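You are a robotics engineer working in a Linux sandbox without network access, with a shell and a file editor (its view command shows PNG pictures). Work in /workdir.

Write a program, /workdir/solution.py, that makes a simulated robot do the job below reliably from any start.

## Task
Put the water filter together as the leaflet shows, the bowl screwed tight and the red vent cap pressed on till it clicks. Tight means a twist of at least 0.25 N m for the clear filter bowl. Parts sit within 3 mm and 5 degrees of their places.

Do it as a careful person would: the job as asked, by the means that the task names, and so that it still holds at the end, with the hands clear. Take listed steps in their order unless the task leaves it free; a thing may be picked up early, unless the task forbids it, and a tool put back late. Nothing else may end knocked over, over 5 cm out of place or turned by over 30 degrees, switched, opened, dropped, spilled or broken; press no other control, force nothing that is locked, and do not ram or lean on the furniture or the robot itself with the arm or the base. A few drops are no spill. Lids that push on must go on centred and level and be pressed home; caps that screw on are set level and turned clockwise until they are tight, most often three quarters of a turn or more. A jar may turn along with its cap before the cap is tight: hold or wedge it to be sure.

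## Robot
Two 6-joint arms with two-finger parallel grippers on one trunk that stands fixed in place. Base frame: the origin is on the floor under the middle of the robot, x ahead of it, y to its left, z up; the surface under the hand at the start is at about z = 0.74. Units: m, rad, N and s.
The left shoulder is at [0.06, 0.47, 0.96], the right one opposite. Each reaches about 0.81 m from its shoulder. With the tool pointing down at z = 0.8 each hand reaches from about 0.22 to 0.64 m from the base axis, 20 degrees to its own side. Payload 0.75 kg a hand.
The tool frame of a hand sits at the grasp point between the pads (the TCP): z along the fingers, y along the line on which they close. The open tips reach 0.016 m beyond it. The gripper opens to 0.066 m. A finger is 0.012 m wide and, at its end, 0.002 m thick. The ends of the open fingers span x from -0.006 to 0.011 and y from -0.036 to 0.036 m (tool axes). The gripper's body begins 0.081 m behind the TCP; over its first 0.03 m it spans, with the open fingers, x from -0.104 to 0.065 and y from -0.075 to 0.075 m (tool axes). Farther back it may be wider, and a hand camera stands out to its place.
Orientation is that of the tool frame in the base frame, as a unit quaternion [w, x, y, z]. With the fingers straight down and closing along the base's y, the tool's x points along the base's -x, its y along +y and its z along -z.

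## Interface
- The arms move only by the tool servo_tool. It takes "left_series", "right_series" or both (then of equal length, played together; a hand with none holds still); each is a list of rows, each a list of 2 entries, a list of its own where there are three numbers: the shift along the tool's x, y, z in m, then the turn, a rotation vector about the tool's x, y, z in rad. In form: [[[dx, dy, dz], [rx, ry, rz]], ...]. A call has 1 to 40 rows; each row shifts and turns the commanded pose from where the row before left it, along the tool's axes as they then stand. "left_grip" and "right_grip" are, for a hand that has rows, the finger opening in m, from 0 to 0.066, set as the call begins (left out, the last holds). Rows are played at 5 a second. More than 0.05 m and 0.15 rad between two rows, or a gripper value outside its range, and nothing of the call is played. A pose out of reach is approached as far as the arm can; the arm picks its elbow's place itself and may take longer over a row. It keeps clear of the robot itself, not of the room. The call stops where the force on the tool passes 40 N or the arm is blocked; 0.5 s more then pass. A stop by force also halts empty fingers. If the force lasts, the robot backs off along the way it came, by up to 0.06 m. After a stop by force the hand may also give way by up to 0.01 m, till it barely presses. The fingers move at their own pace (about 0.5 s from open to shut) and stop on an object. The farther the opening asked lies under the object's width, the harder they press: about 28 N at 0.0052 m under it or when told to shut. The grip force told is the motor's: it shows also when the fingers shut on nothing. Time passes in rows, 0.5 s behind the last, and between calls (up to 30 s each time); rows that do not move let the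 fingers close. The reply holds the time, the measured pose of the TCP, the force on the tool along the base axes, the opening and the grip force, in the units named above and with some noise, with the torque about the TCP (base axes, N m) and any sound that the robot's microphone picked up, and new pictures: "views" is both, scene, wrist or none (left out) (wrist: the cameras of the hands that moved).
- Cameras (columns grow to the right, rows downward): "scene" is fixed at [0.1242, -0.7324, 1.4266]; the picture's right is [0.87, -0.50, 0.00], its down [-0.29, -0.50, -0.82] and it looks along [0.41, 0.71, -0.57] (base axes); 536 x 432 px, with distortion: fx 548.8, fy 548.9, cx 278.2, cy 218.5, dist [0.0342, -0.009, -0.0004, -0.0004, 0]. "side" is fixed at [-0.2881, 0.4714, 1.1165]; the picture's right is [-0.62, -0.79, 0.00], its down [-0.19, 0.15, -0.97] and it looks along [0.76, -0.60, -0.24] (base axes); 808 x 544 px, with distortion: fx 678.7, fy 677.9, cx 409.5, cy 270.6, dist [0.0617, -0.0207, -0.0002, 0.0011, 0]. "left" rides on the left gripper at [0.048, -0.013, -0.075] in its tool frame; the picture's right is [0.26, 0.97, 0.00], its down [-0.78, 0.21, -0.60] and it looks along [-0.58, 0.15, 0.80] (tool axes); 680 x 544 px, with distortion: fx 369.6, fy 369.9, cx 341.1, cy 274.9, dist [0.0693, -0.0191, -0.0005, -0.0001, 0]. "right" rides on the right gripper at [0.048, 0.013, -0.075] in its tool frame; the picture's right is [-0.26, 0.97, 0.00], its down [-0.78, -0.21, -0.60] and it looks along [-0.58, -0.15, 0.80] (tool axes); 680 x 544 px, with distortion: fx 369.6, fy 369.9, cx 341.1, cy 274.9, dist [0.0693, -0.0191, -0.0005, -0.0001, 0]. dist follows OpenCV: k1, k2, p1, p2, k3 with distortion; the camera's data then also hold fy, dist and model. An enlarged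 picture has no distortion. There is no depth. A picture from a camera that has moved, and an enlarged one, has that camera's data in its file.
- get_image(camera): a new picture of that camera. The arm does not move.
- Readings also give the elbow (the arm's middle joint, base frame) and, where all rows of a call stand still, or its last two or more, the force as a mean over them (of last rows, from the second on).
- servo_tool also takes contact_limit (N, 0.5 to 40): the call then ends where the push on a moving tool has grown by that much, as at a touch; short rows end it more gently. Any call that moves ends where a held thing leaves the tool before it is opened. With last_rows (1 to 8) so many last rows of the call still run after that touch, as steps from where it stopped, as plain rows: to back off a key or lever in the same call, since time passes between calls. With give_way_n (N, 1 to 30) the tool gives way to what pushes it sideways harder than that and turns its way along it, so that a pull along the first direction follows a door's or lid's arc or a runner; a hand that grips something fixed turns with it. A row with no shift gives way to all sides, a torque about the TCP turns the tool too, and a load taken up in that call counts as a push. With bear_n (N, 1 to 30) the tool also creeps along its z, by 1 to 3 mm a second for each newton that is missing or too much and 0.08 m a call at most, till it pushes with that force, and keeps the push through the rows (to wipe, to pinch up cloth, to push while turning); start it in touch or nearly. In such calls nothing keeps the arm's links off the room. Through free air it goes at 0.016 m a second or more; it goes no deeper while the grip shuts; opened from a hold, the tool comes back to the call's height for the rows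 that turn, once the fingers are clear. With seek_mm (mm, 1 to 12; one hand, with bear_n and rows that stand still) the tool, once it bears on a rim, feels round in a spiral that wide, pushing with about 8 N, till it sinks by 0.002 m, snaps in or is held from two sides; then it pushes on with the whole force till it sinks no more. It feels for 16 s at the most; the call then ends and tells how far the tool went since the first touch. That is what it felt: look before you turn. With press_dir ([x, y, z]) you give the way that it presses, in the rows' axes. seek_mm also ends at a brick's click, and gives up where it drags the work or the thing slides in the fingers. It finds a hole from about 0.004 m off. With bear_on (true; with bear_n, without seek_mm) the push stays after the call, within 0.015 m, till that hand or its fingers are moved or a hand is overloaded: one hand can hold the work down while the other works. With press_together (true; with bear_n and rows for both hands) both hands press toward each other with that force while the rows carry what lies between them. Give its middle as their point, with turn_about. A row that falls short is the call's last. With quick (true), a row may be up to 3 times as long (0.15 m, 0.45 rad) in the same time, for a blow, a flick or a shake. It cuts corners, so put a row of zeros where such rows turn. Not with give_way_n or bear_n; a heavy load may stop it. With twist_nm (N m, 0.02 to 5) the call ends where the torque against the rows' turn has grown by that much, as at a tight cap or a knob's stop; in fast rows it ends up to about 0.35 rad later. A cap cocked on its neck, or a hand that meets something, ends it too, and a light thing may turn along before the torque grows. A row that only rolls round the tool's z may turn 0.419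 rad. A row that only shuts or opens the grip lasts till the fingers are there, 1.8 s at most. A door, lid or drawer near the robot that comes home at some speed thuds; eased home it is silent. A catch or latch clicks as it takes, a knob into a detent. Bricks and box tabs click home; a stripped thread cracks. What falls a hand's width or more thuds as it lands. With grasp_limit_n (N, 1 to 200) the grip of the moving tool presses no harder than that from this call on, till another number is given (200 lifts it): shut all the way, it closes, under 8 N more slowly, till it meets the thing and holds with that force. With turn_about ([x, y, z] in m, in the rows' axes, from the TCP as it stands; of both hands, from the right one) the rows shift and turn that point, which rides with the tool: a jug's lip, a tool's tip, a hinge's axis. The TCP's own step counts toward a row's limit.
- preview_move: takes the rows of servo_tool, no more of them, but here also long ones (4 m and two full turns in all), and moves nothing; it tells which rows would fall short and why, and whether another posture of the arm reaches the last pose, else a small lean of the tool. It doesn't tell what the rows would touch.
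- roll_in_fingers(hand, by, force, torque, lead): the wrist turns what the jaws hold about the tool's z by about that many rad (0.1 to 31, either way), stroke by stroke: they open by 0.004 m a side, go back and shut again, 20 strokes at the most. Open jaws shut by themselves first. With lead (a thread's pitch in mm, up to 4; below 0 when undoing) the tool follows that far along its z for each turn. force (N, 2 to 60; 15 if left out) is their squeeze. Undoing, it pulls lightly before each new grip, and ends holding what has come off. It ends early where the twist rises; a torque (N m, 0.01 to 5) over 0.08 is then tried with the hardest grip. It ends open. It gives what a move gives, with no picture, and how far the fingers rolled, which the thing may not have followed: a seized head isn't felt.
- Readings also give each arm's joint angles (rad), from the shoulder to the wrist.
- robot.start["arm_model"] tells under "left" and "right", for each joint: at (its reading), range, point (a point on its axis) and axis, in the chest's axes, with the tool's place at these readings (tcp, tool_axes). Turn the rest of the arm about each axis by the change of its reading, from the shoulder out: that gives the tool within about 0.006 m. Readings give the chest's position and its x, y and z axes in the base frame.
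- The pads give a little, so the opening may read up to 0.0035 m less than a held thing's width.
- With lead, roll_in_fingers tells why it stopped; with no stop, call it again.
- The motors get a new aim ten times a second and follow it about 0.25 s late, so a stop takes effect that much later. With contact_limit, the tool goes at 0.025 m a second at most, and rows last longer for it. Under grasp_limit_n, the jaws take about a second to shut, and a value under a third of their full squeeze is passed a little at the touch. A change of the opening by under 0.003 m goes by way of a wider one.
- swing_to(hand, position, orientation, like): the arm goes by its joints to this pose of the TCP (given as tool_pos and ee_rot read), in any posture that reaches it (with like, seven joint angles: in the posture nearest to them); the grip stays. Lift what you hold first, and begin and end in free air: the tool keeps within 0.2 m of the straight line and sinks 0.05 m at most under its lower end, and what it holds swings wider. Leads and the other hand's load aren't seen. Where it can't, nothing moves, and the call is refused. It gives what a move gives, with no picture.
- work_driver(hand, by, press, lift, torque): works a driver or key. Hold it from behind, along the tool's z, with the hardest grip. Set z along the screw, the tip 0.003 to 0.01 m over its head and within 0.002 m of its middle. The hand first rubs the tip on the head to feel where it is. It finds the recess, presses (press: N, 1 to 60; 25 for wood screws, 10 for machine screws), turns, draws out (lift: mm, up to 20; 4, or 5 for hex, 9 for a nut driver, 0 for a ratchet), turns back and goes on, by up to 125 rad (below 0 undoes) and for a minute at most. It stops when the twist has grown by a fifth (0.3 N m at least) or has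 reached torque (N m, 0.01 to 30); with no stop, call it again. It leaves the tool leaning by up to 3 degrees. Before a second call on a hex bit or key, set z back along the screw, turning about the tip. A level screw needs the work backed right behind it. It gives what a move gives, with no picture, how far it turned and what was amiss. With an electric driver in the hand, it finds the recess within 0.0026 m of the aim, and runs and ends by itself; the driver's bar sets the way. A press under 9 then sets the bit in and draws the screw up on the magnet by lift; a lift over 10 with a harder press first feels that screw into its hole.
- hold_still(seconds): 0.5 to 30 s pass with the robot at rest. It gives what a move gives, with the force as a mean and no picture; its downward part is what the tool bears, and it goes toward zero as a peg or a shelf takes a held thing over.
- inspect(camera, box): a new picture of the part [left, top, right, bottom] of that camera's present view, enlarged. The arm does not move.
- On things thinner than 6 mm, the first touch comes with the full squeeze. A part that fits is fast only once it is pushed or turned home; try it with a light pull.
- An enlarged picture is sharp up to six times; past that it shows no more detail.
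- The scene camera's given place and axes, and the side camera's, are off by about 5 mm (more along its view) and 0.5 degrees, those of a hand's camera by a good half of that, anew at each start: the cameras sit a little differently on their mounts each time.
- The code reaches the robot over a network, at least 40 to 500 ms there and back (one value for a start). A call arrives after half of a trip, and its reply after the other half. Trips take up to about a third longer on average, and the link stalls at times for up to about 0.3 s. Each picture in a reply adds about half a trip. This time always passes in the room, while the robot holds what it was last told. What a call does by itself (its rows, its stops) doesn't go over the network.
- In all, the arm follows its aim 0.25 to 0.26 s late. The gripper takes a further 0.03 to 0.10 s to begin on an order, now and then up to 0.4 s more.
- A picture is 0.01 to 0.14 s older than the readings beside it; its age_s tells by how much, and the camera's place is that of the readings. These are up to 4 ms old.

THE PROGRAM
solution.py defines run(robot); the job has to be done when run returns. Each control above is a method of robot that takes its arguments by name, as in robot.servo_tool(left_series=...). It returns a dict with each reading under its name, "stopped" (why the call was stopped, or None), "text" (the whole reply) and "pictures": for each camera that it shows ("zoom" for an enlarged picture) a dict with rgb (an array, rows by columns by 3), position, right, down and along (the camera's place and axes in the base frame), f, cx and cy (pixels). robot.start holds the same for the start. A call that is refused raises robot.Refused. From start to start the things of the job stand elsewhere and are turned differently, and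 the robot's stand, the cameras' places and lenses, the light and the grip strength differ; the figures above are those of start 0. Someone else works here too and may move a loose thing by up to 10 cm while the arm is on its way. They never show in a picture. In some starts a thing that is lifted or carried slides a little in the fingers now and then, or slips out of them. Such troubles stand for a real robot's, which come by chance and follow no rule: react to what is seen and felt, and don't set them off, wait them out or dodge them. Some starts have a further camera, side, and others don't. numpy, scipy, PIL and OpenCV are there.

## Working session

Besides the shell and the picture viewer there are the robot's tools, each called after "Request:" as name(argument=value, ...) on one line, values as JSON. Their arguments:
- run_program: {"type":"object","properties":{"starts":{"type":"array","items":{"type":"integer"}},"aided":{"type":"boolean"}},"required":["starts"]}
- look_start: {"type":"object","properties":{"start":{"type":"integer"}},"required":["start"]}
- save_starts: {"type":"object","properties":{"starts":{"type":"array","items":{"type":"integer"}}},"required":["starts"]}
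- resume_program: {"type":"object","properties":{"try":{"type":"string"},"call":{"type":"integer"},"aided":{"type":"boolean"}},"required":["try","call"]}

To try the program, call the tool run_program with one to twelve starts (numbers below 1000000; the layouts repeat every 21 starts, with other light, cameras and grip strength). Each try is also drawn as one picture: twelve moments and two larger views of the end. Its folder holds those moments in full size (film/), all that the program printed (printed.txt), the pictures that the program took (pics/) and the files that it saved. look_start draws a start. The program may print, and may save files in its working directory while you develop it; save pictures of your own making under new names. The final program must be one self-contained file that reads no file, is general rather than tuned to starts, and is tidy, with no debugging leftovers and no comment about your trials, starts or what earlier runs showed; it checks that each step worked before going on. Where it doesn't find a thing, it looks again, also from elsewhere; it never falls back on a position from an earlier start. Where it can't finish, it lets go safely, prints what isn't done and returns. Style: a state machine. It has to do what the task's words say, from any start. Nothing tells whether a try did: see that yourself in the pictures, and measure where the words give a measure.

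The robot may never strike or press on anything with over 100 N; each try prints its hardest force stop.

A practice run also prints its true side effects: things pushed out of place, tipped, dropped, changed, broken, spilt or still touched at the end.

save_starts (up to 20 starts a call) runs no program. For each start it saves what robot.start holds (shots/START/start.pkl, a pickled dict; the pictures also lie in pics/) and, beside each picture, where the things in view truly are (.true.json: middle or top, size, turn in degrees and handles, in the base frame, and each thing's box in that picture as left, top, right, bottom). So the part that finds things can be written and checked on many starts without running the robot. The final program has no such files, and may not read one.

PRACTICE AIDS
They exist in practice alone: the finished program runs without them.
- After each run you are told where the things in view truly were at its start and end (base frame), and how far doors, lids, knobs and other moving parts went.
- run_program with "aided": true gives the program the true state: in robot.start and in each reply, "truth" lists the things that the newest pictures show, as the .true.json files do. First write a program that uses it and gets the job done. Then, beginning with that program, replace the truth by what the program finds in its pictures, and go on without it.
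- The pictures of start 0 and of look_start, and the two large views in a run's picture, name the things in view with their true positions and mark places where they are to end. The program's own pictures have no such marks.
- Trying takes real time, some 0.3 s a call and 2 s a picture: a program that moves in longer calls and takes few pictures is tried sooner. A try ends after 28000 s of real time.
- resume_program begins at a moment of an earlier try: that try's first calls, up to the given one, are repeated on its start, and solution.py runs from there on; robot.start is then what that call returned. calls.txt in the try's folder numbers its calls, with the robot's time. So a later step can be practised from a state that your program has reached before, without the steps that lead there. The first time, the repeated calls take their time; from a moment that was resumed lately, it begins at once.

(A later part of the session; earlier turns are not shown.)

```bash
cd /workdir && cat src/7_job.py
```

```text
# ---------------------------------------------------------------- the job

# Where else a hand's camera looks for a missing thing: x, y to its own side, z, azimuth and lean.
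LOOKOUTS = [(0.28, 0.20, 1.02, 0, -15), (0.44, 0.30, 0.99, -65, 10), (0.30, 0.34, 1.0, 20, 0), (0.40, 0.14, 1.02, -10, 5)]
MOVED_ON_TABLE = np.array([0.0, 0.0, 0.0, 0.008, 0.008, 0.0])
SLID_IN_HAND = np.array([0.12, 0.12, 1e-4, 0.003, 0.003, 0.005])
LEFT_ON_HEAD = np.array([0.03, 0.03, 1e-4, 0.001, 0.001, 0.003])
TIGHT_TWIST, AIMED_TWIST = 0.25, 0.38
MOST_SETBACKS = 14


class Job:
    """The state machine. Each state is a method that does one step, checks it and returns the next state."""

    def __init__(self, robot):
        self.cell = Cell(robot)
        self.scene = self.cell.scene
        self.to_do = list(PARTS)
        self.plan = NO_PLAN
        self.pickup = self.taken = None
        self.turned = self.twist = 0.0

    def run(self):
        state, setbacks = self.begin, 0
        while state:
            try:
                state = state()
            except (Trouble, self.cell.robot.Refused) as trouble:
                print("Setback: %s." % trouble)
                setbacks += 1
                state = self.recover if setbacks < MOST_SETBACKS else self.give_up

    # -------- what the states share

    @property
    def arm(self):
        return self.cell.arms[self.plan.hand]

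    @property
    def tool(self):
        return self.scene.pose_of(self.plan.hand)

    @property
    def title(self):
        return SHAPES[self.plan.name].title

    def holds_part(self):
        width = HOLDS[self.plan.name].width
        return abs(self.arm.opening - width) < min(0.5 * width, 0.005)

    def is_loaded(self):
        name, hand = self.plan.name, self.plan.hand
        return name in self.scene.anchors and self.scene.parent(name) == hand and self.holds_part()

    def snapped(self):
        """Whether the cap was heard to snap on, and has not been heard to pop off since."""
        heard = " ".join(self.cell.sounds)
        return max(heard.rfind("snap"), heard.rfind("click")) > heard.rfind("pop")

    def above_head(self, height):
        return apply(self.scene.pose_of("head"), height * UP)

    def on_head(self, name):
        """The pose of a part in the head's frame."""
        return inverse(self.scene.pose_of("head")) @ self.scene.pose_of(name)

    def stands_at(self, name, height):
        frame = self.on_head(name)
        return norm(frame[:3, 3] - height * UP) < 2.5 * MM and tilt_of(frame) < 4 * DEG

    def carrying(self, foot, azimuth=None):
        """The tool's pose that stands the held part upright with its foot at a point."""
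        local = self.scene.local(self.plan.name)
        rotation = leaning(self.plan.place_azimuth if azimuth is None else azimuth, self.plan.lean)
        rotation = turn_between(rotation @ local[:3, 2], self.scene.pose_of("head")[:3, 2]) @ rotation
        return pose(rotation, foot - rotation @ local[:3, 3])

    def over_head(self, height, back=0.0):
        return self.carrying(self.above_head(height) - back * heading(self.plan.place_azimuth))

    def hover(self, height, tolerance):
        self.cell.settle(self.plan.hand, self.over_head(height), tolerance, self.scene.local(self.plan.name)[:3, 3])

    def find_bearings(self, view):
        """Refine where a view's camera is from the assembly in it."""
        fitted = [name for name in PARTS if name not in self.to_do]
        for name in ["head"] + (["bowl"] if "bowl" in fitted else fitted[1:]):
            self.scene.observe(view, name, surprise=4.0)
        return view

    def own_view(self):
        return self.find_bearings(self.cell.look(self.plan.hand))

    def close_views(self, cameras, name):
        """Enlarged views of the assembly and a part, from those of the cameras that have both in sight."""
        points = np.vstack([apply(self.scene.pose_of(thing), skin(thing)) for thing in ("head", name)])
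        views = [self.cell.close_up(camera, points) for camera in cameras]
        return [self.find_bearings(view) for view in views if view]

    def side_views(self):
        return self.close_views([other_hand(self.plan.hand)], self.plan.name)

    def see_load(self, from_side=False):
        """Check that the part is still held, and see how it sits in the fingers. Returns whether it was seen."""
        name, hand = self.plan.name, self.plan.hand
        views = [self.own_view()]
        if not self.holds_part():
            raise Trouble("the %s has slipped out of the fingers" % self.title)
        self.scene.loosen(name, 0.25 * IN_HAND)
        seen = self.scene.track(views[0], name, SLID_IN_HAND)
        if from_side or not seen:
            views += self.side_views()
            seen = any([self.scene.track(view, name, SLID_IN_HAND) for view in views[1:]]) or seen
        pad = MM * np.array(HOLDS[name].pad) * [1, self.plan.side, 1]
        frames = [about(pad, about_y(pivot * DEG)) @ self.taken @ pose(None, -slide * SHAPES[name].height * UP)
                  for pivot in (0, -18, 18, -36, 36) for slide in (0.0, 0.15, 0.3, 0.45)]
        return seen or self.scene.recognise(views, name, frames, SLID_IN_HAND, hand)

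    def look_at_load(self, from_side=False):
        """Make sure that the part still sits well enough in the fingers to be fitted."""
        if not self.see_load(from_side):
            raise Trouble("the %s is not seen where it was taken" % self.title)
        slip = inverse(self.taken) @ self.scene.local(self.plan.name)
        held = HOLDS[self.plan.name].height * MM * UP
        if tilt_of(slip) > 14 * DEG or norm(apply(slip, held) - held) > 0.009:
            raise Trouble("the %s has slid in the fingers" % self.title)

    def let_go(self, frame, sigma, parent=None):
        """Open the fingers, note where the part was left, and draw the hand back."""
        name = self.plan.name
        self.arm.follow([self.arm.joints], **{self.plan.hand + "_grip": HOLDS[name].opening})
        self.arm.grip(HOLDS[name].opening)
        self.scene.put(name, frame, sigma, parent)
        self.cell.move_freely(self.plan.hand, backed(self.tool, 0.08 if name == "bowl" else 0.06))

    def take_in(self, views):
        """Bring the head and the loose parts up to date with some views. Returns what is missing."""
        for name in ["head"] + self.to_do:
            known = name in self.scene.anchors
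            if known and (any([self.scene.observe(view, name) for view in views]) or name == "head"):
                continue
            last_seen = self.scene.pose_of(name) if known else None
            if find_upright(self.scene, views, name):
                for view in views:
                    self.scene.observe(view, name)
            elif known:
                self.scene.put(name, last_seen, ON_TABLE)
        return [name for name in ["head"] + self.to_do if name not in self.scene.anchors]

    # -------- finding and choosing

    def begin(self):
        for hand in HANDS:
            self.cell.park(hand)
        views = self.cell.first_views + [self.cell.look(hand) for hand in HANDS]
        find_leaflet(self.scene, views)
        missing = self.take_in(views)
        find_leaflet(self.scene, views)  # The things just found have told where the cameras truly are.
        return self.survey if missing else self.choose

    def survey(self):
        self.plan = NO_PLAN
        return self.search if self.take_in(self.cell.look_all()) else self.choose

    def search(self):
        """Look from other places until nothing is missing."""
        for (x, y, z, azimuth, lean), hand in product(LOOKOUTS, HANDS):
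            arm = self.cell.arms[hand]
            goal = pose(leaning(arm.side * azimuth * DEG, lean * DEG), [x, arm.side * y, z])
            self.cell.park(other_hand(hand))
            if strain(arm, goal) < np.inf and Room(self.scene, hand, WIDE_OPEN).clearance(goal) > 0.02:
                self.cell.travel(hand, goal, WIDE_OPEN)
                views = [self.cell.look(hand), self.cell.look("scene")]
                if "head" not in self.scene.anchors:
                    find_leaflet(self.scene, self.cell.first_views + views)
                if not self.take_in(views):
                    break
        for name in ("head", self.to_do[0]):
            if name not in self.scene.anchors:
                raise Trouble("the %s is not to be seen" % SHAPES[name].title)
        return self.choose

    def choose(self):
        name = self.to_do[0]
        if name == "ring" and round_a_pipe(self.scene):
            return self.examine_ring
        self.plan = plan_next(self.scene, self.to_do)
        if self.plan is NO_PLAN:
            self.scene.forget(name)
            raise Trouble("no hand can get at the %s" % SHAPES[name].title)
        return self.approach

    def examine_ring(self):
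        """Look closely at a ring that seems chained to a pipe. Only force would get it off."""
        if not any([self.scene.observe(view, "ring") for view in self.close_views(self.cell.casts, "ring")]):
            self.scene.forget("ring")
            raise Trouble("the ring is not where it seemed to be")
        if not round_a_pipe(self.scene):
            return self.choose
        print("The seal ring lies round a pipe that is fixed at both ends, and cannot be taken off it.")
        return self.give_up

    # -------- taking and carrying

    def approach(self):
        """Bring the open fingers round the part, looking at it on the way."""
        name, hand = self.plan.name, self.plan.hand
        self.pickup = self.scene.pose_of(name)[:3, 3]

        def grasp():
            return holding(name, self.scene.pose_of(name)[:3, 3], self.plan.pick_azimuth, self.plan.lean, self.plan.side)

        def look():
            if not self.scene.track(self.own_view(), name, MOVED_ON_TABLE):
                self.scene.forget(name)
                raise Trouble("the %s is not where it was" % self.title)
            if norm(self.scene.pose_of(name)[:3, 3] - self.pickup) > 0.015:
                raise Trouble("the %s stands elsewhere than was planned for" % self.title)

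        self.cell.park(other_hand(hand))
        self.cell.travel(hand, standing_off(name, grasp(), self.plan.steep), HOLDS[name].opening)
        self.scene.loosen(name, 0.15 * MOVED_ON_TABLE)
        look()
        self.cell.settle(hand, backed(grasp(), 0.085 if name == "bowl" else 0.03, self.plan.steep), 2 * MM)
        look()
        self.cell.settle(hand, grasp(), 1.3 * MM)
        return self.lift

    def lift(self):
        name, hand = self.plan.name, self.plan.hand
        self.arm.grip(0.0)
        self.cell.sounds.clear()
        if not self.holds_part():
            raise Trouble("the fingers did not close on the %s" % self.title)
        self.taken = inverse(self.tool) @ self.scene.pose_of(name)
        self.scene.put(name, self.taken, IN_HAND * [1, 1, 1, 2, 2, 2] if name == "ring" else IN_HAND, hand)
        self.cell.move_freely(hand, shifted(self.tool, 0.03 * UP))
        self.look_at_load()
        return self.carry if self.plan.spot is None else self.set_down

    def set_down(self):
        """Stand the held part on its spot on the table."""
        name, hand, spot = self.plan.name, self.plan.hand, self.plan.spot
        if norm(self.scene.pose_of(name)[:3, 3] - spot) > 0.035:
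            self.cell.travel(hand, self.carrying(spot + 0.03 * UP))
            self.see_load()
        if self.scene.pose_of(name)[2, 3] > TABLE_Z + 0.01:
            self.cell.settle(hand, self.carrying(spot + 0.008 * UP), 2 * MM)
        self.cell.move(hand, shifted(self.carrying(spot - 0.002 * UP), self.arm.bias), step=0.003)
        self.let_go(pose(None, [*self.scene.pose_of(name)[:2, 3], TABLE_Z]), 0.3 * ON_TABLE)
        if not self.scene.track(self.cell.look(hand), name, MOVED_ON_TABLE):
            self.scene.forget(name)
        return self.survey

    def carry(self):
        """Bring the held part over the assembly, and line it up by what the hands' cameras see of both."""
        top = ENTRIES[self.plan.name]
        self.cell.travel(self.plan.hand, self.over_head(top + 0.014, 0.07))
        self.look_at_load()
        self.hover(top + 0.012, 2 * MM)
        self.look_at_load(from_side=True)
        return {"ring": self.fit_ring, "bowl": self.fit_bowl, "cap": self.fit_cap}.get(self.plan.name, self.fit_cartridge)

    # -------- fitting

    def enter(self, top, depth, needed):
        """Lower the held part over something that ends at a height.

        Each landing on the rim rules out a patch of places for the opening; the next try aims at the likeliest one left.
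        """
        name, hand = self.plan.name, self.plan.hand
        axes = about_z(self.plan.place_azimuth)[:, :2]
        offsets = MM * np.stack(np.meshgrid(*[np.arange(-4, 4.1, 0.25)] * 2), -1)
        belief = (1 + ((offsets / [1.2 * MM, 0.8 * MM]) ** 2).sum(-1) / 4) ** -3
        self.hover(top + 0.006, 0.9 * MM)
        for _ in range(14):
            aim = offsets.reshape(-1, 2)[cv2.GaussianBlur(belief, (0, 0), 3).argmax()]
            shift = self.arm.bias + axes @ aim
            self.cell.move(hand, shifted(self.over_head(top + 0.01), shift), shifted(self.over_head(top - depth), shift), step=0.003)
            self.look_at_load(from_side=True)
            landed = axes.T @ (self.scene.pose_of(name)[:3, 3] - self.above_head(top))
            if self.on_head(name)[2, 3] < top - needed and norm(landed) < (1.2 * MM if name == "ring" else 4 * MM):
                return
            belief *= 1 - 0.85 * np.exp(-(np.linalg.norm(offsets - landed, axis=-1) / MM) ** 4)
            self.arm.bias = np.clip(self.arm.bias + 0.4 * axes @ (aim - landed), -5 * MM, 5 * MM)
        raise Trouble("the %s does not go on" % self.title)

    def leave_on_head(self, height):
        self.let_go(pose(None, height * UP), LEFT_ON_HEAD, "head")

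    def seen_at(self, height):
        """Whether the hands' cameras show the part level on the head at a height. If so, it is noted there."""
        name = self.plan.name
        views = [self.own_view()] + self.side_views()
        if not any([self.scene.observe(view, name) for view in views]) or not self.stands_at(name, height):
            return False
        self.scene.put(name, pose(None, height * UP), ON_HEAD, "head")
        return True

    def fit_ring(self):
        """The finger inside the ring cannot follow it down the neck, so the ring slides the rest of the way."""
        self.hover(NECK_TOP + 0.01, 1.5 * MM)
        self.look_at_load(from_side=True)
        self.enter(NECK_TOP, 0.002, 0.0)
        self.leave_on_head(SEATS["ring"])
        return self.check

    def fit_cartridge(self):
        seat = SEATS[self.plan.name]
        self.enter(TUBE_TOP, 0.009, 0.0035)
        self.cell.move(self.plan.hand, shifted(self.over_head(seat - 0.002), self.arm.bias), step=0.006)
        self.leave_on_head(seat)
        return self.check

    def fit_bowl(self):
        self.hover(TUBE_TOP - 0.002, 1.2 * MM)
        self.hover(NECK_TOP + 0.012, 1.5 * MM)
        self.look_at_load(from_side=True)
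        self.enter(NECK_TOP, 0.009, 0.004)
        self.turned = self.twist = 0.0
        self.leave_on_head(THREAD_START)
        if not self.seen_at(THREAD_START):
            raise Trouble("the bowl does not sit level on the neck")
        return self.screw

    def round_bowl(self, azimuth):
        """The tool's pose with the fingers round the bowl, as deep as that has been screwed."""
        height = max(THREAD_START - THREAD_PITCH * self.turned / (2 * np.pi), SEATS["bowl"])
        return turning(self.above_head(height), azimuth, self.plan.lean)

    def reach_round_bowl(self, plan):
        """Bring the open fingers round the bowl on its neck. Strokes go from the pick to the place azimuth."""
        if plan is NO_PLAN:
            raise Trouble("no hand can turn the bowl")
        self.plan = plan
        goal = self.round_bowl((plan.pick_azimuth + plan.place_azimuth) / 2)
        if self.cell.miss(plan.hand, goal) > 0.03:
            self.cell.park(other_hand(plan.hand))
            self.cell.travel(plan.hand, backed(goal, 0.075), WIDE_OPEN)
            self.scene.observe(self.own_view(), "bowl", surprise=4.0)
        self.cell.settle(plan.hand, self.round_bowl((plan.pick_azimuth + plan.place_azimuth) / 2), 2 * MM)

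    def grip_bowl(self):
        """Swing the open fingers back to where a stroke begins, and shut them. Returns the tool's pose."""
        first = self.plan.pick_azimuth
        azimuth = first - wrap(first - np.arctan2(*self.tool[1::-1, 2]))
        swing = np.linspace(azimuth, first, int(abs(first - azimuth) / (6 * DEG)) + 2)
        if not self.arm.synced:
            self.arm.sync()
        self.cell.sweep(self.plan.hand, [self.round_bowl(azimuth) for azimuth in swing])
        self.arm.grip(0.0)
        if not self.holds_part():
            raise Trouble("the fingers did not close on the bowl")
        return self.tool

    def turn_bowl(self, start, angles, sink=0.0, **options):
        """Turn the gripping hand clockwise from a pose, through some angles. Returns by how much it fell short."""
        before = self.tool
        goals = [shifted(about(self.above_head(0.0), about_z(-angle)) @ start, -sink * ramp(angle, 0, 25 * DEG) * UP) for angle in angles]
        self.cell.sweep(self.plan.hand, goals, **options)
        self.turned -= turn_vector(self.tool[:3, :3] @ before[:3, :3].T)[2]
        return turn_vector(self.tool[:3, :3] @ goals[-1][:3, :3].T)[2]

    def release_bowl(self):
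        self.arm.push(0.0, **{self.plan.hand + "_grip": WIDE_OPEN})

    def screw(self):
        """Turn the bowl stroke by stroke, until it resists or is near the end of its thread."""
        self.reach_round_bowl(plan_strokes(self.scene, 1.0, np.pi))
        short = 0.0
        while short < 2 * DEG and self.turned < THREAD_LENGTH - 20 * DEG:
            angle = min(self.plan.pick_azimuth - self.plan.place_azimuth, THREAD_LENGTH - 12 * DEG - self.turned)
            angles = np.linspace(0, angle, round(angle / (4 * DEG)) + 1)[1:]
            short = self.turn_bowl(self.grip_bowl(), angles, sink=0.003, twist_nm=AIMED_TWIST)
            self.release_bowl()
        return self.tighten

    def tighten(self):
        """Turn on in small steps. The soft joints act as a spring: how far the hand falls short measures the twist."""
        self.reach_round_bowl(plan_strokes(self.scene, 12.0, 45 * DEG))
        for _ in range(8):
            start, twists = self.grip_bowl(), [0.0]
            for angle in np.arange(4 * DEG, self.plan.pick_azimuth - self.plan.place_azimuth, 4 * DEG):
                short = self.turn_bowl(start, [angle - 2 * DEG, angle])
                if not self.arm.synced:
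                    break
                twists.append(short / self.arm.give())
                self.twist = max(self.twist, np.mean(twists[-2:]))
                if self.twist > AIMED_TWIST:
                    break
            self.release_bowl()
            if self.twist > AIMED_TWIST:
                break
            if max(twists) < 0.5 * TIGHT_TWIST and self.turned < THREAD_LENGTH - 20 * DEG:
                return self.screw
        if self.twist < TIGHT_TWIST:
            raise Trouble("the bowl turns without getting tight")
        self.leave_on_head(SEATS["bowl"])
        return self.check

    def press_cap(self):
        """Press harder and harder, until the cap clicks."""
        for force in (5, 8, 12, 16, 21):
            if not self.snapped():
                self.arm.push(force)

    def fit_cap(self):
        self.enter(ENTRIES["cap"], 0.007, 0.003)
        if not self.snapped():
            self.cell.move(self.plan.hand, shifted(self.over_head(SEATS["cap"] - 0.002), self.arm.bias), step=0.003)
        self.press_cap()
        self.arm.push(1.0, **{self.plan.hand + "_grip": HOLDS["cap"].opening})
        self.leave_on_head(SEATS["cap"])
        return self.check

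    def check(self):
        """See that the part just left on the head is at home."""
        if not self.seen_at(SEATS[self.plan.name]):
            raise Trouble("the %s is not seen in its place" % self.title)
        return self.tick_off

    def tick_off(self):
        if self.plan.name == "cap" and not self.snapped():
            raise Trouble("the cap has not clicked on")
        self.to_do.remove(self.plan.name)
        print("Fitted: %s." % self.title)
        self.plan = NO_PLAN
        return self.survey if self.to_do else self.finish

    # -------- setbacks and the end

    def recover(self):
        """Choose a way on, by where the part of the failed step is."""
        name, hand = self.plan.name, self.plan.hand
        if hand is None:
            return self.survey
        parent = self.scene.parent(name) if name in self.scene.anchors else None
        if parent and norm(self.scene.pose_of(name)[:3, 3] - self.pickup) > 0.05:
            self.scene.mishaps.append((hand, self.above_head(0.0), self.plan.place_azimuth))
        else:
            self.scene.mishaps.append((hand, self.pickup, self.plan.pick_azimuth))
        if self.is_loaded():
            return self.put_back
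        if parent == hand:
            self.scene.forget(name)
        self.withdraw()
        return self.review if parent and name == self.to_do[0] else self.survey

    def withdraw(self):
        """Open the fingers, and take the hand up and away."""
        hand = self.plan.hand
        self.arm.push(0.0, **{hand + "_grip": max(HOLDS[self.plan.name].opening, min(self.arm.opening, WIDE_OPEN))})
        self.cell.move(hand, backed(self.tool, 0.03, steep=True))
        self.cell.park(hand)

    def put_back(self):
        """Take the held part clear of the assembly and choose a spot to put it down, so as to take it afresh."""
        name, hand = self.plan.name, self.plan.hand
        x, y, z = self.on_head(name)[:3, 3]
        if np.hypot(x, y) < 0.03:
            self.cell.move_freely(hand, shifted(self.tool, max(ENTRIES[name] + 0.015 - z, 0.005) * UP), step=0.006)
        foot = self.scene.pose_of(name)[:3, 3]
        if foot[2] < TABLE_Z + 0.035:
            options = [(0.0, self.plan.pick_azimuth, np.append(foot[:2], TABLE_Z))]
        else:
            room = Room(self.scene, hand, HOLDS[name].opening, other_arm=False)
            options = [(*best_azimuth(room, lambda azimuth: [self.carrying(spot + rise * UP, azimuth) for rise in (0, 0.03)], spot), spot)
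                       for spot in free_spots(self.scene, name)]
        cost, azimuth, spot = min([(np.inf, None, None)] + options, key=lambda option: option[0])
        if cost == np.inf:
            raise Trouble("there is no place to put the %s down" % self.title)
        self.plan = replace(self.plan, place_azimuth=azimuth, spot=spot)
        return self.set_down

    def review(self):
        """See whether the part that was let go or lost is on the head, and whether it is at home there."""
        name = self.plan.name
        self.scene.put(name, pose(None, ENTRIES[name] * UP), LEFT_ON_HEAD, "head")
        self.cell.park(other_hand(self.plan.hand))
        views = self.close_views(self.cell.casts, name)
        highest = NECK_TOP if name in ("ring", "bowl") else ENTRIES[name]
        frames = [pose(None, height * UP) for height in np.arange(SEATS[name], highest + 0.004, 0.005)]
        if not self.scene.recognise(views, name, frames, LEFT_ON_HEAD * [2, 2, 1, 2, 2, 1], "head"):
            self.scene.forget(name)
            return self.survey
        if self.stands_at(name, SEATS[name]) and {"bowl": self.twist >= TIGHT_TWIST, "cap": self.snapped()}.get(name, True):
            self.scene.put(name, pose(None, SEATS[name] * UP), ON_HEAD, "head")
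            return self.tick_off
        if name != "bowl":
            return self.press_home
        self.turned = max(THREAD_START - self.on_head(name)[2, 3] - 1.5 * MM, 0.0) / THREAD_PITCH * 2 * np.pi
        self.twist = 0.0
        return self.screw

    def press_home(self):
        """Push a part that has stuck on its way down with both fingertips."""
        name = self.plan.name
        plan = plan_press(self.scene, name)
        if plan is NO_PLAN:
            raise Trouble("no hand can press the %s down" % self.title)
        self.plan = plan
        frame = self.on_head(name)
        clear = max(frame[2, 3] + SHAPES[name].radius * np.sin(tilt_of(frame)), NECK_TOP - SHAPES[name].height) + 0.008

        def over(height):
            return pressing(name, self.above_head(height), plan.place_azimuth, plan.lean)

        self.cell.park(other_hand(plan.hand))
        self.cell.travel(plan.hand, over(clear + 0.012), PRESS_OPENINGS[name])
        self.own_view()
        self.cell.settle(plan.hand, over(clear), 0.8 * MM, FINGERTIP)
        self.cell.move(plan.hand, shifted(over(SEATS[name] - 0.002), self.arm.bias), step=0.003)
        if name == "cap":
            self.press_cap()
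        elif self.cell.miss(plan.hand, over(SEATS[name]), FINGERTIP) > 2 * MM:
            self.arm.push(10.0)
            self.cell.move(plan.hand, shifted(over(SEATS[name] - 0.002), self.arm.bias), step=0.003)
        self.scene.put(name, pose(None, SEATS[name] * UP), LEFT_ON_HEAD, "head")
        self.cell.move_freely(plan.hand, over(clear), step=0.006)
        self.cell.move_freely(plan.hand, backed(self.tool, 0.05))
        return self.check

    def finish(self):
        for hand in HANDS:
            self.cell.park(hand)
        print("The filter is put together.")

    def give_up(self):
        """Put down what is held, take the hands away and tell what is left."""
        with suppress(Trouble, self.cell.robot.Refused):
            if self.is_loaded():
                self.put_back()
                self.set_down()
        with suppress(Trouble, self.cell.robot.Refused):
            if self.plan.hand:
                self.withdraw()
        print("Not done: %s." % (", ".join(SHAPES[name].title for name in self.to_do) or "taking the hands away"))


def run(robot):
    Job(robot).run()
```

```bash
cd /workdir && cat src/6_cell.py src/4_arm.py
```

```text
# ---------------------------------------------------------------- looking and moving

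class Trouble(Exception):
    """A step did not go as expected."""


class Cell:
    """The robot at its table: it looks, moves, and keeps the scene up to date."""

    def __init__(self, robot):
        self.robot = robot
        self.sounds = []
        self.arms = {hand: Arm(robot, hand, self.sounds) for hand in HANDS}
        self.scene = Scene(self.arms)
        self.casts = {}
        self.first_views = [self.view(camera, picture) for camera, picture in robot.start["pictures"].items()]
        for view in self.first_views:
            if view.camera in HANDS:
                self.scene.observe_fingers(view)
                self.casts[view.camera] = None  # A hand may start out with little of the table in sight.

    def view(self, camera, picture):
        arm = self.arms.get(camera)
        view = View(camera, picture, arm and arm.joints, self.casts.get(camera))
        self.casts[camera] = view.cast
        if arm:
            arm.note_camera(view)
        return view

    def look(self, camera):
        if camera in HANDS:
            reply = self.arms[camera].play([self.arms[camera].command], views="wrist")
        else:
            reply = self.robot.get_image(camera=camera)
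            self.sounds += heard_in(reply)
        return self.view(camera, reply["pictures"][camera])

    def close_up(self, camera, points):
        """An enlarged view of some points in the room, if they are in the camera's picture."""
        view = copy.copy(next(view for view in self.first_views if view.camera == camera))
        if camera in HANDS:
            view.joints, view.read_pose = self.arms[camera].joints, self.arms[camera].tool @ self.arms[camera].camera
        pixels = view.pixels(apply(inverse(self.scene.camera_pose(view)), points))
        if not view.contains(pixels).all():
            return None
        half = view.size / 2 * np.clip((np.ptp(pixels, axis=0) / view.size).max() + 0.04, 1 / 6, 1)
        middle = np.clip((pixels.min(0) + pixels.max(0)) / 2, half, view.size - half)
        box = [int(edge) for edge in np.concatenate([middle - half, middle + half])]
        reply = self.robot.inspect(camera=camera, box=box)
        self.sounds += heard_in(reply)
        closer = View(camera, reply["pictures"]["zoom"], view.joints, view.cast)
        closer.white = view.white
        return closer

    def look_all(self):
        return [self.look(camera) for camera in self.casts]

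    def move(self, hand, *goals, step=0.012, **options):
        """Take the tool straight through some true poses."""
        arm = self.arms[hand]
        path = [arm.joints]
        for goal in goals:
            path += path[-1:] + arm.path(path[-1], self.scene.reading_for(hand, goal, path[-1]), step)
        return arm.follow(path[2:], **options)

    def miss(self, hand, goal, point=(0.0, 0.0, 0.0)):
        """How far a point of the tool is from where it should be; height counts half."""
        tool = self.scene.pose_of(hand)
        shift = (apply(tool, np.array(point)) - apply(goal, np.array(point))) * [1, 1, 0.5]
        return max(norm(shift), 0.03 * norm(turn_vector(tool[:3, :3].T @ goal[:3, :3])))

    def move_freely(self, hand, goal, **options):
        """Take the tool straight to a true pose, where nothing should hold it back."""
        if self.move(hand, goal, **options)["stopped"] or self.miss(hand, goal) > 0.008:
            raise Trouble("the %s hand is held back" % hand)

    def settle(self, hand, goal, tolerance, point=(0.0, 0.0, 0.0)):
        """Take the tool to a true pose in free air. Small corrections need a run-up from above."""
        arm = self.arms[hand]
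        if not arm.synced:
            arm.sync()
        for leeway in MM * np.array([0.0, 0.0, 0.0, 0.2, 0.4, 0.8, 1.2, 1.6, 2.0, 2.5]):
            miss = self.miss(hand, goal, point)
            if miss < tolerance + leeway:
                return
            aim = shifted(goal, arm.bias)
            run_up = [shifted(aim, 7 * MM * UP)] if miss < 4 * MM else []
            if self.move(hand, *run_up, aim, step=np.clip(miss / 5, 0.003, 0.012))["stopped"]:
                raise Trouble("the %s hand was stopped on its way" % hand)
            error = apply(goal, np.array(point)) - apply(self.scene.pose_of(hand), np.array(point))
            arm.bias = np.clip(arm.bias + 0.5 * error, -5 * MM, 5 * MM)
        raise Trouble("the %s hand does not come to its place" % hand)

    def routes(self, hand, goal):
        """Lists of poses by way of which the tool might go to a goal, the shortest first."""
        arm = self.arms[hand]
        start = self.scene.pose_of(hand)

        def raised(tool, height, back=0.0):
            inward = unit((arm.shoulder - tool[:3, 3]) * [1, 1, 0])
            tool = shifted(tool, max(height - tool[2, 3], 0.0) * UP + back * inward)
            while arm.stretch(tool) > 0.975:
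                tool = shifted(tool, 0.004 * inward)
            return tool

        yield [goal]
        for back in (0.0, 0.06, 0.13):
            for height in (0.80, 0.85, 0.90, 0.94, 0.99, 1.04):
                first, last = raised(start, height, back), raised(goal, height, back)
                yield [first, goal]
                yield [last, goal]
                yield [first, last, goal]

    def travel(self, hand, goal, opening=None):
        """Take the tool to a true pose by a way that keeps clear of everything."""
        arm = self.arms[hand]
        if not arm.synced:
            arm.sync()
        room = Room(self.scene, hand, max(arm.opening, opening or 0.0))
        ends = [(tool[:3, 3], room.clearance(tool)) for tool in (self.scene.pose_of(hand), goal)]
        best = -np.inf, None
        for route in self.routes(hand, goal):
            path, worst = [arm.joints], 0.0
            for target in route:
                path += arm.path(path[-1], self.scene.reading_for(hand, target, path[-1]), 0.015)
            for joints in path[1:-1]:
                tool = self.scene.tool_at(hand, joints)
                wanted = min([0.025] + [gap - MM + 0.2 * norm(tool[:3, 3] - place) for place, gap in ends])
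                worst = min(worst, room.clearance(tool) - wanted, 0.99 - arm.stretch(arm.chain(joints)[0]))
                if worst < best[0]:
                    break
            best = max(best, (worst, route), key=lambda option: option[0])
            if worst == 0.0:
                break
        if best[0] < -0.02:
            raise Trouble("there is no free way for the %s hand" % hand)
        reply = self.move(hand, *best[1], step=0.03, **({} if opening is None else {hand + "_grip": opening}))
        arm.bias = np.zeros(3)
        if reply["stopped"] or self.miss(hand, goal) > 0.03:
            raise Trouble("the %s hand was stopped on its way" % hand)

    def sweep(self, hand, goals, **options):
        """Take the tool through close true poses without a pause."""
        arm = self.arms[hand]
        path = [arm.joints]
        for goal in goals:
            path.append(self.scene.reading_for(hand, goal, path[-1]))
        return arm.follow(path[1:], **options)

    def park(self, hand):
        """Take a hand out of the way, to where its camera sees the table and, once it is found, the head."""
        side = self.arms[hand].side
        place = np.array([0.33, side * 0.33, 1.0])
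        rotation = leaning(-side * 35 * DEG, 10 * DEG)
        if "head" in self.scene.anchors:
            head = self.scene.pose_of("head")[:3, 3]
            place -= max(0.24 - norm((head - place)[:2]), 0.0) * unit((head - place) * [1, 1, 0])
            rotation = leaning(np.arctan2(*(head - place)[1::-1]), 20 * DEG)
        away = inverse(pose(rotation, place)) @ self.scene.pose_of(hand)
        if norm(away[:3, 3]) > 0.03 or norm(turn_vector(away[:3, :3])) > 5 * DEG:
            self.travel(hand, pose(rotation, place), WIDE_OPEN)


# ---------------------------------------------------------------- the arms

def leaning(azimuth, lean):
    """The tool's orientation with level jaws, leaning from straight down toward an azimuth."""
    return about_z(azimuth) @ about_y(np.pi - lean)


def heard_in(reply):
    return [line for line in reply.get("text", "").splitlines() if line.startswith("heard")]


class Arm:
    """Kinematics and motion of one arm, in the terms of its own readings.

    The joints are waist, shoulder, elbow, forearm roll, wrist pitch and tool roll.
    """

    REAL_JOINTS = [0, 1, 3, 4, 5, 6]
    LEVERS = np.array([0.6, 0.6, 0.45, 0.12, 0.2, 0.08])
    LAG = np.array([[-0.003, 0.0027, -0.016, -0.002, -0.005, -0.003], [0.0025, 0.0035, -0.002, 0.004, 0.002, 0.002]])
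    SHOULDER_LAG_PER_REACH = np.array([-0.08, -0.02])
    STIFFNESS = np.array([43.0, 265.0, 227.0, 10.4, 37.0, 10.4])

    def __init__(self, robot, hand, sounds):
        self.robot, self.hand, self.sounds = robot, hand, sounds
        model = robot.start["arm_model"][hand]
        self.side = 1 if hand == "left" else -1
        self.signs = np.array([-self.side, 1, 1, -self.side, 1, -self.side])
        points = np.array(model["point"]) + robot.start["chest position"]
        self.shoulder = points[1]
        upper = points[3] - points[1]
        self.lengths = norm(upper), norm(points[5] - points[3]), norm(np.subtract(model["tcp"], model["point"][5]))
        self.crook = np.arccos(unit(upper)[2]) * np.sign(upper[:2] @ (points[5] - points[1])[:2]) - model["at"][1]
        self.limits = np.sort(np.array(model["range"])[self.REAL_JOINTS] * self.signs[:, None], axis=1)
        self.read(robot.start)
        self.command, self.synced = self.tool, False
        self.bias = np.zeros(3)
        self.camera_poses = []

    def read(self, reply):
        w, x, y, z = reply[self.hand + "_ee_rot"]
        self.tool = pose(Rotation.from_quat([x, y, z, w]).as_matrix(), reply[self.hand + "_tool_pos"])
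        self.opening = reply[self.hand + "_opening"]
        self.sounds += heard_in(reply)
        self.joints = self.refine(np.array(reply[self.hand + "_joint angles"])[self.REAL_JOINTS] * self.signs, self.tool)

    def note_camera(self, view):
        """Average where the hand's camera is read to be in the tool frame."""
        self.camera_poses.append(inverse(self.tool) @ view.read_pose)
        mean = np.mean(self.camera_poses, axis=0)
        u, _, vt = np.linalg.svd(mean[:3, :3])
        self.camera = pose(u @ vt, mean[:3, 3])

    def chain(self, joints):
        """The tool's pose, and a point on each joint's axis with its direction."""
        waist = about_z(joints[0])
        elbow = self.shoulder + self.lengths[0] * (waist @ about_y(joints[1] + self.crook))[:, 2]
        forearm = waist @ about_y(joints[1] + joints[2]) @ about_z(joints[3])
        wrist = elbow + self.lengths[1] * forearm[:, 2]
        tool = forearm @ about_y(joints[4]) @ about_z(joints[5])
        points = np.array([self.shoulder, self.shoulder, elbow, wrist, wrist, wrist])
        axes = np.array([UP, waist[:, 1], waist[:, 1], forearm[:, 2], forearm[:, 1], tool[:, 2]])
        return pose(tool, wrist + self.lengths[2] * tool[:, 2]), points, axes

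    def jacobian(self, joints):
        tool, points, axes = self.chain(joints)
        return tool, np.vstack([np.cross(axes, tool[:3, 3] - points).T, axes.T])

    def refine(self, joints, goal):
        """Joint angles close to the given ones that put the tool at the goal."""
        weight = np.array([1, 1, 1, 0.2, 0.2, 0.2])
        for _ in range(4):
            tool, jacobian = self.jacobian(joints)
            error = weight * np.append(goal[:3, 3] - tool[:3, 3], turn_vector(goal[:3, :3] @ tool[:3, :3].T))
            jacobian = jacobian * weight[:, None]
            joints = joints + np.linalg.solve(jacobian.T @ jacobian + 2e-4 * np.eye(6), jacobian.T @ error)
        return joints

    def stretch(self, goal):
        """How far the wrist is from the shoulder, as a share of the arm's length."""
        return norm(goal[:3, 3] - self.lengths[2] * goal[:3, 2] - self.shoulder) / sum(self.lengths[:2])

    def solve(self, goal, near=None):
        """Joint angles for a tool pose; of the two wrist postures, the one nearer to the given angles."""
        upper, fore, hand = self.lengths
        reach = goal[:3, 3] - hand * goal[:3, 2] - self.shoulder
        distance = np.clip(norm(reach), 0.05, upper + fore - 1e-4)
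        waist = np.arctan2(reach[1], reach[0])
        slant = np.arctan2(norm(reach[:2]), reach[2])
        first = slant - np.arccos((upper ** 2 + distance ** 2 - fore ** 2) / (2 * upper * distance))
        second = slant + np.arccos(np.clip((fore ** 2 + distance ** 2 - upper ** 2) / (2 * fore * distance), -1, 1))
        wrist = (about_z(waist) @ about_y(second)).T @ goal[:3, :3]
        options = []
        for sign in (1, -1):
            roll = np.arctan2(sign * wrist[1, 2], sign * wrist[0, 2])
            pitch = sign * np.arccos(np.clip(wrist[2, 2], -1, 1))
            rest = (about_z(roll) @ about_y(pitch)).T @ wrist
            shoulder = first - self.crook
            options.append(np.array([waist, shoulder, second - shoulder, roll, pitch, np.arctan2(rest[1, 0], rest[0, 0])]))
        near = np.zeros(6) if near is None else near
        return min(options, key=lambda q: np.abs(q - near)[[3, 5]].sum() + 10 * (self.margin(q) < 0))

    def margin(self, joints):
        return float(min((joints - self.limits[:, 0]).min(), (self.limits[:, 1] - joints).min()))

    def path(self, first, last, step):
        """Joint angles along which the grasp point goes straight and the wrist turns evenly."""
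        start, end = self.chain(first)[0], self.chain(last)[0]
        count = max(norm(end[:3, 3] - start[:3, 3]) / step, np.abs(last - first).max() / min(8 * step, 0.16),
                    norm(turn_vector(start[:3, :3].T @ end[:3, :3])) / min(6 * step, 0.11), 1)
        path = []
        for share in np.linspace(0, 1, int(np.ceil(count)) + 1)[1:]:
            joints = first + share * (last - first)
            for _ in range(3):
                tool, jacobian = self.jacobian(joints)
                error = start[:3, 3] + share * (end[:3, 3] - start[:3, 3]) - tool[:3, 3]
                joints[:3] += np.linalg.solve(jacobian[:3, :3].T @ jacobian[:3, :3] + 1e-3 * np.eye(3), jacobian[:3, :3].T @ error)
            path.append(joints)
        return path

    def sync(self):
        """Make sure of the commanded pose, by swinging to where the tool already is."""
        joints = self.joints + self.lags(self.joints).mean(0)
        goal = self.chain(joints)[0]
        like = np.insert(joints * self.signs, 2, 0.0)
        try:
            self.read(self.robot.swing_to(hand=self.hand, position=goal[:3, 3].round(4).tolist(), like=like.tolist(),
                                          orientation=np.roll(Rotation.from_matrix(goal[:3, :3]).as_quat(), 1).tolist()))
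        except self.robot.Refused:
            return
        self.command, self.synced = goal, True

    def play(self, commands, **options):
        """Send tool poses as rows, and keep track of the commanded pose."""
        rows, poses = [], []
        current = self.command
        for target in commands:
            step = inverse(current) @ target
            count = int(max(norm(step[:3, 3]) / 0.045, norm(turn_vector(step[:3, :3])) / 0.14)) + 1
            for left in range(count, 0, -1):
                step = inverse(current) @ target
                shift, vector = (step[:3, 3] / left).round(4), (turn_vector(step[:3, :3]) / left).round(4)
                rows.append([shift.tolist(), vector.tolist()])
                current = current @ pose(turn(vector), shift)
                poses.append(current)
        for first in range(0, len(rows), 40):
            reply = self.robot.servo_tool(**{self.hand + "_series": rows[first:first + 40]}, **options)
            self.read(reply)
            self.command = poses[:first + 40][-1]
            if reply["stopped"] or "out of reach" in reply["text"]:
                self.command, self.synced = self.tool, False
                break
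        return reply

    def lags(self, joints):
        """How far the aims must lie from the joints to keep them turning backward, and forward."""
        lags = self.LAG.copy()
        lags[:, 1] += self.SHOULDER_LAG_PER_REACH * norm((self.chain(joints)[1][3] - self.shoulder)[:2])
        return lags

    def follow(self, path, **options):
        """Move along joint angles, leading each joint by what its friction holds it back, then relax."""
        before, aims = self.joints, []
        forward, started = np.zeros(6, bool), np.zeros(6, bool)
        for joints in path:
            moving = np.abs(joints - before) * self.LEVERS > 0.15 * MM
            forward = np.where(moving, joints > before, forward)
            started |= moving
            before = np.where(moving, joints, before)
            lags = self.lags(joints)
            aims.append(joints + np.where(started, np.where(forward, lags[1], lags[0]), lags.mean(0)))
        aims += [aims[-1], aims[-1], path[-1] + lags.mean(0)]
        return self.play([self.chain(aim)[0] for aim in aims], **options)

    def push(self, force, **options):
        """Press straight down, by aiming each joint beyond where it stands."""
        strained = -force * self.jacobian(self.joints)[1][2] / self.STIFFNESS
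        lags = self.lags(self.joints)
        beyond = strained + (lags[1] - lags[0]) / 2 * np.clip(strained / 0.002, -1, 1)
        aims = [self.joints + lags.mean(0) + share * beyond for share in (0.5, 0.75, 1, 1, 1)]
        return self.play([self.chain(aim)[0] for aim in aims], **options)

    def give(self):
        """How far the tool turns about the vertical for each N m of twist."""
        return float((self.jacobian(self.joints)[1][5] ** 2 / self.STIFFNESS).sum())

    def grip(self, opening):
        return self.play([self.command] * 2, **{self.hand + "_grip": opening})
```

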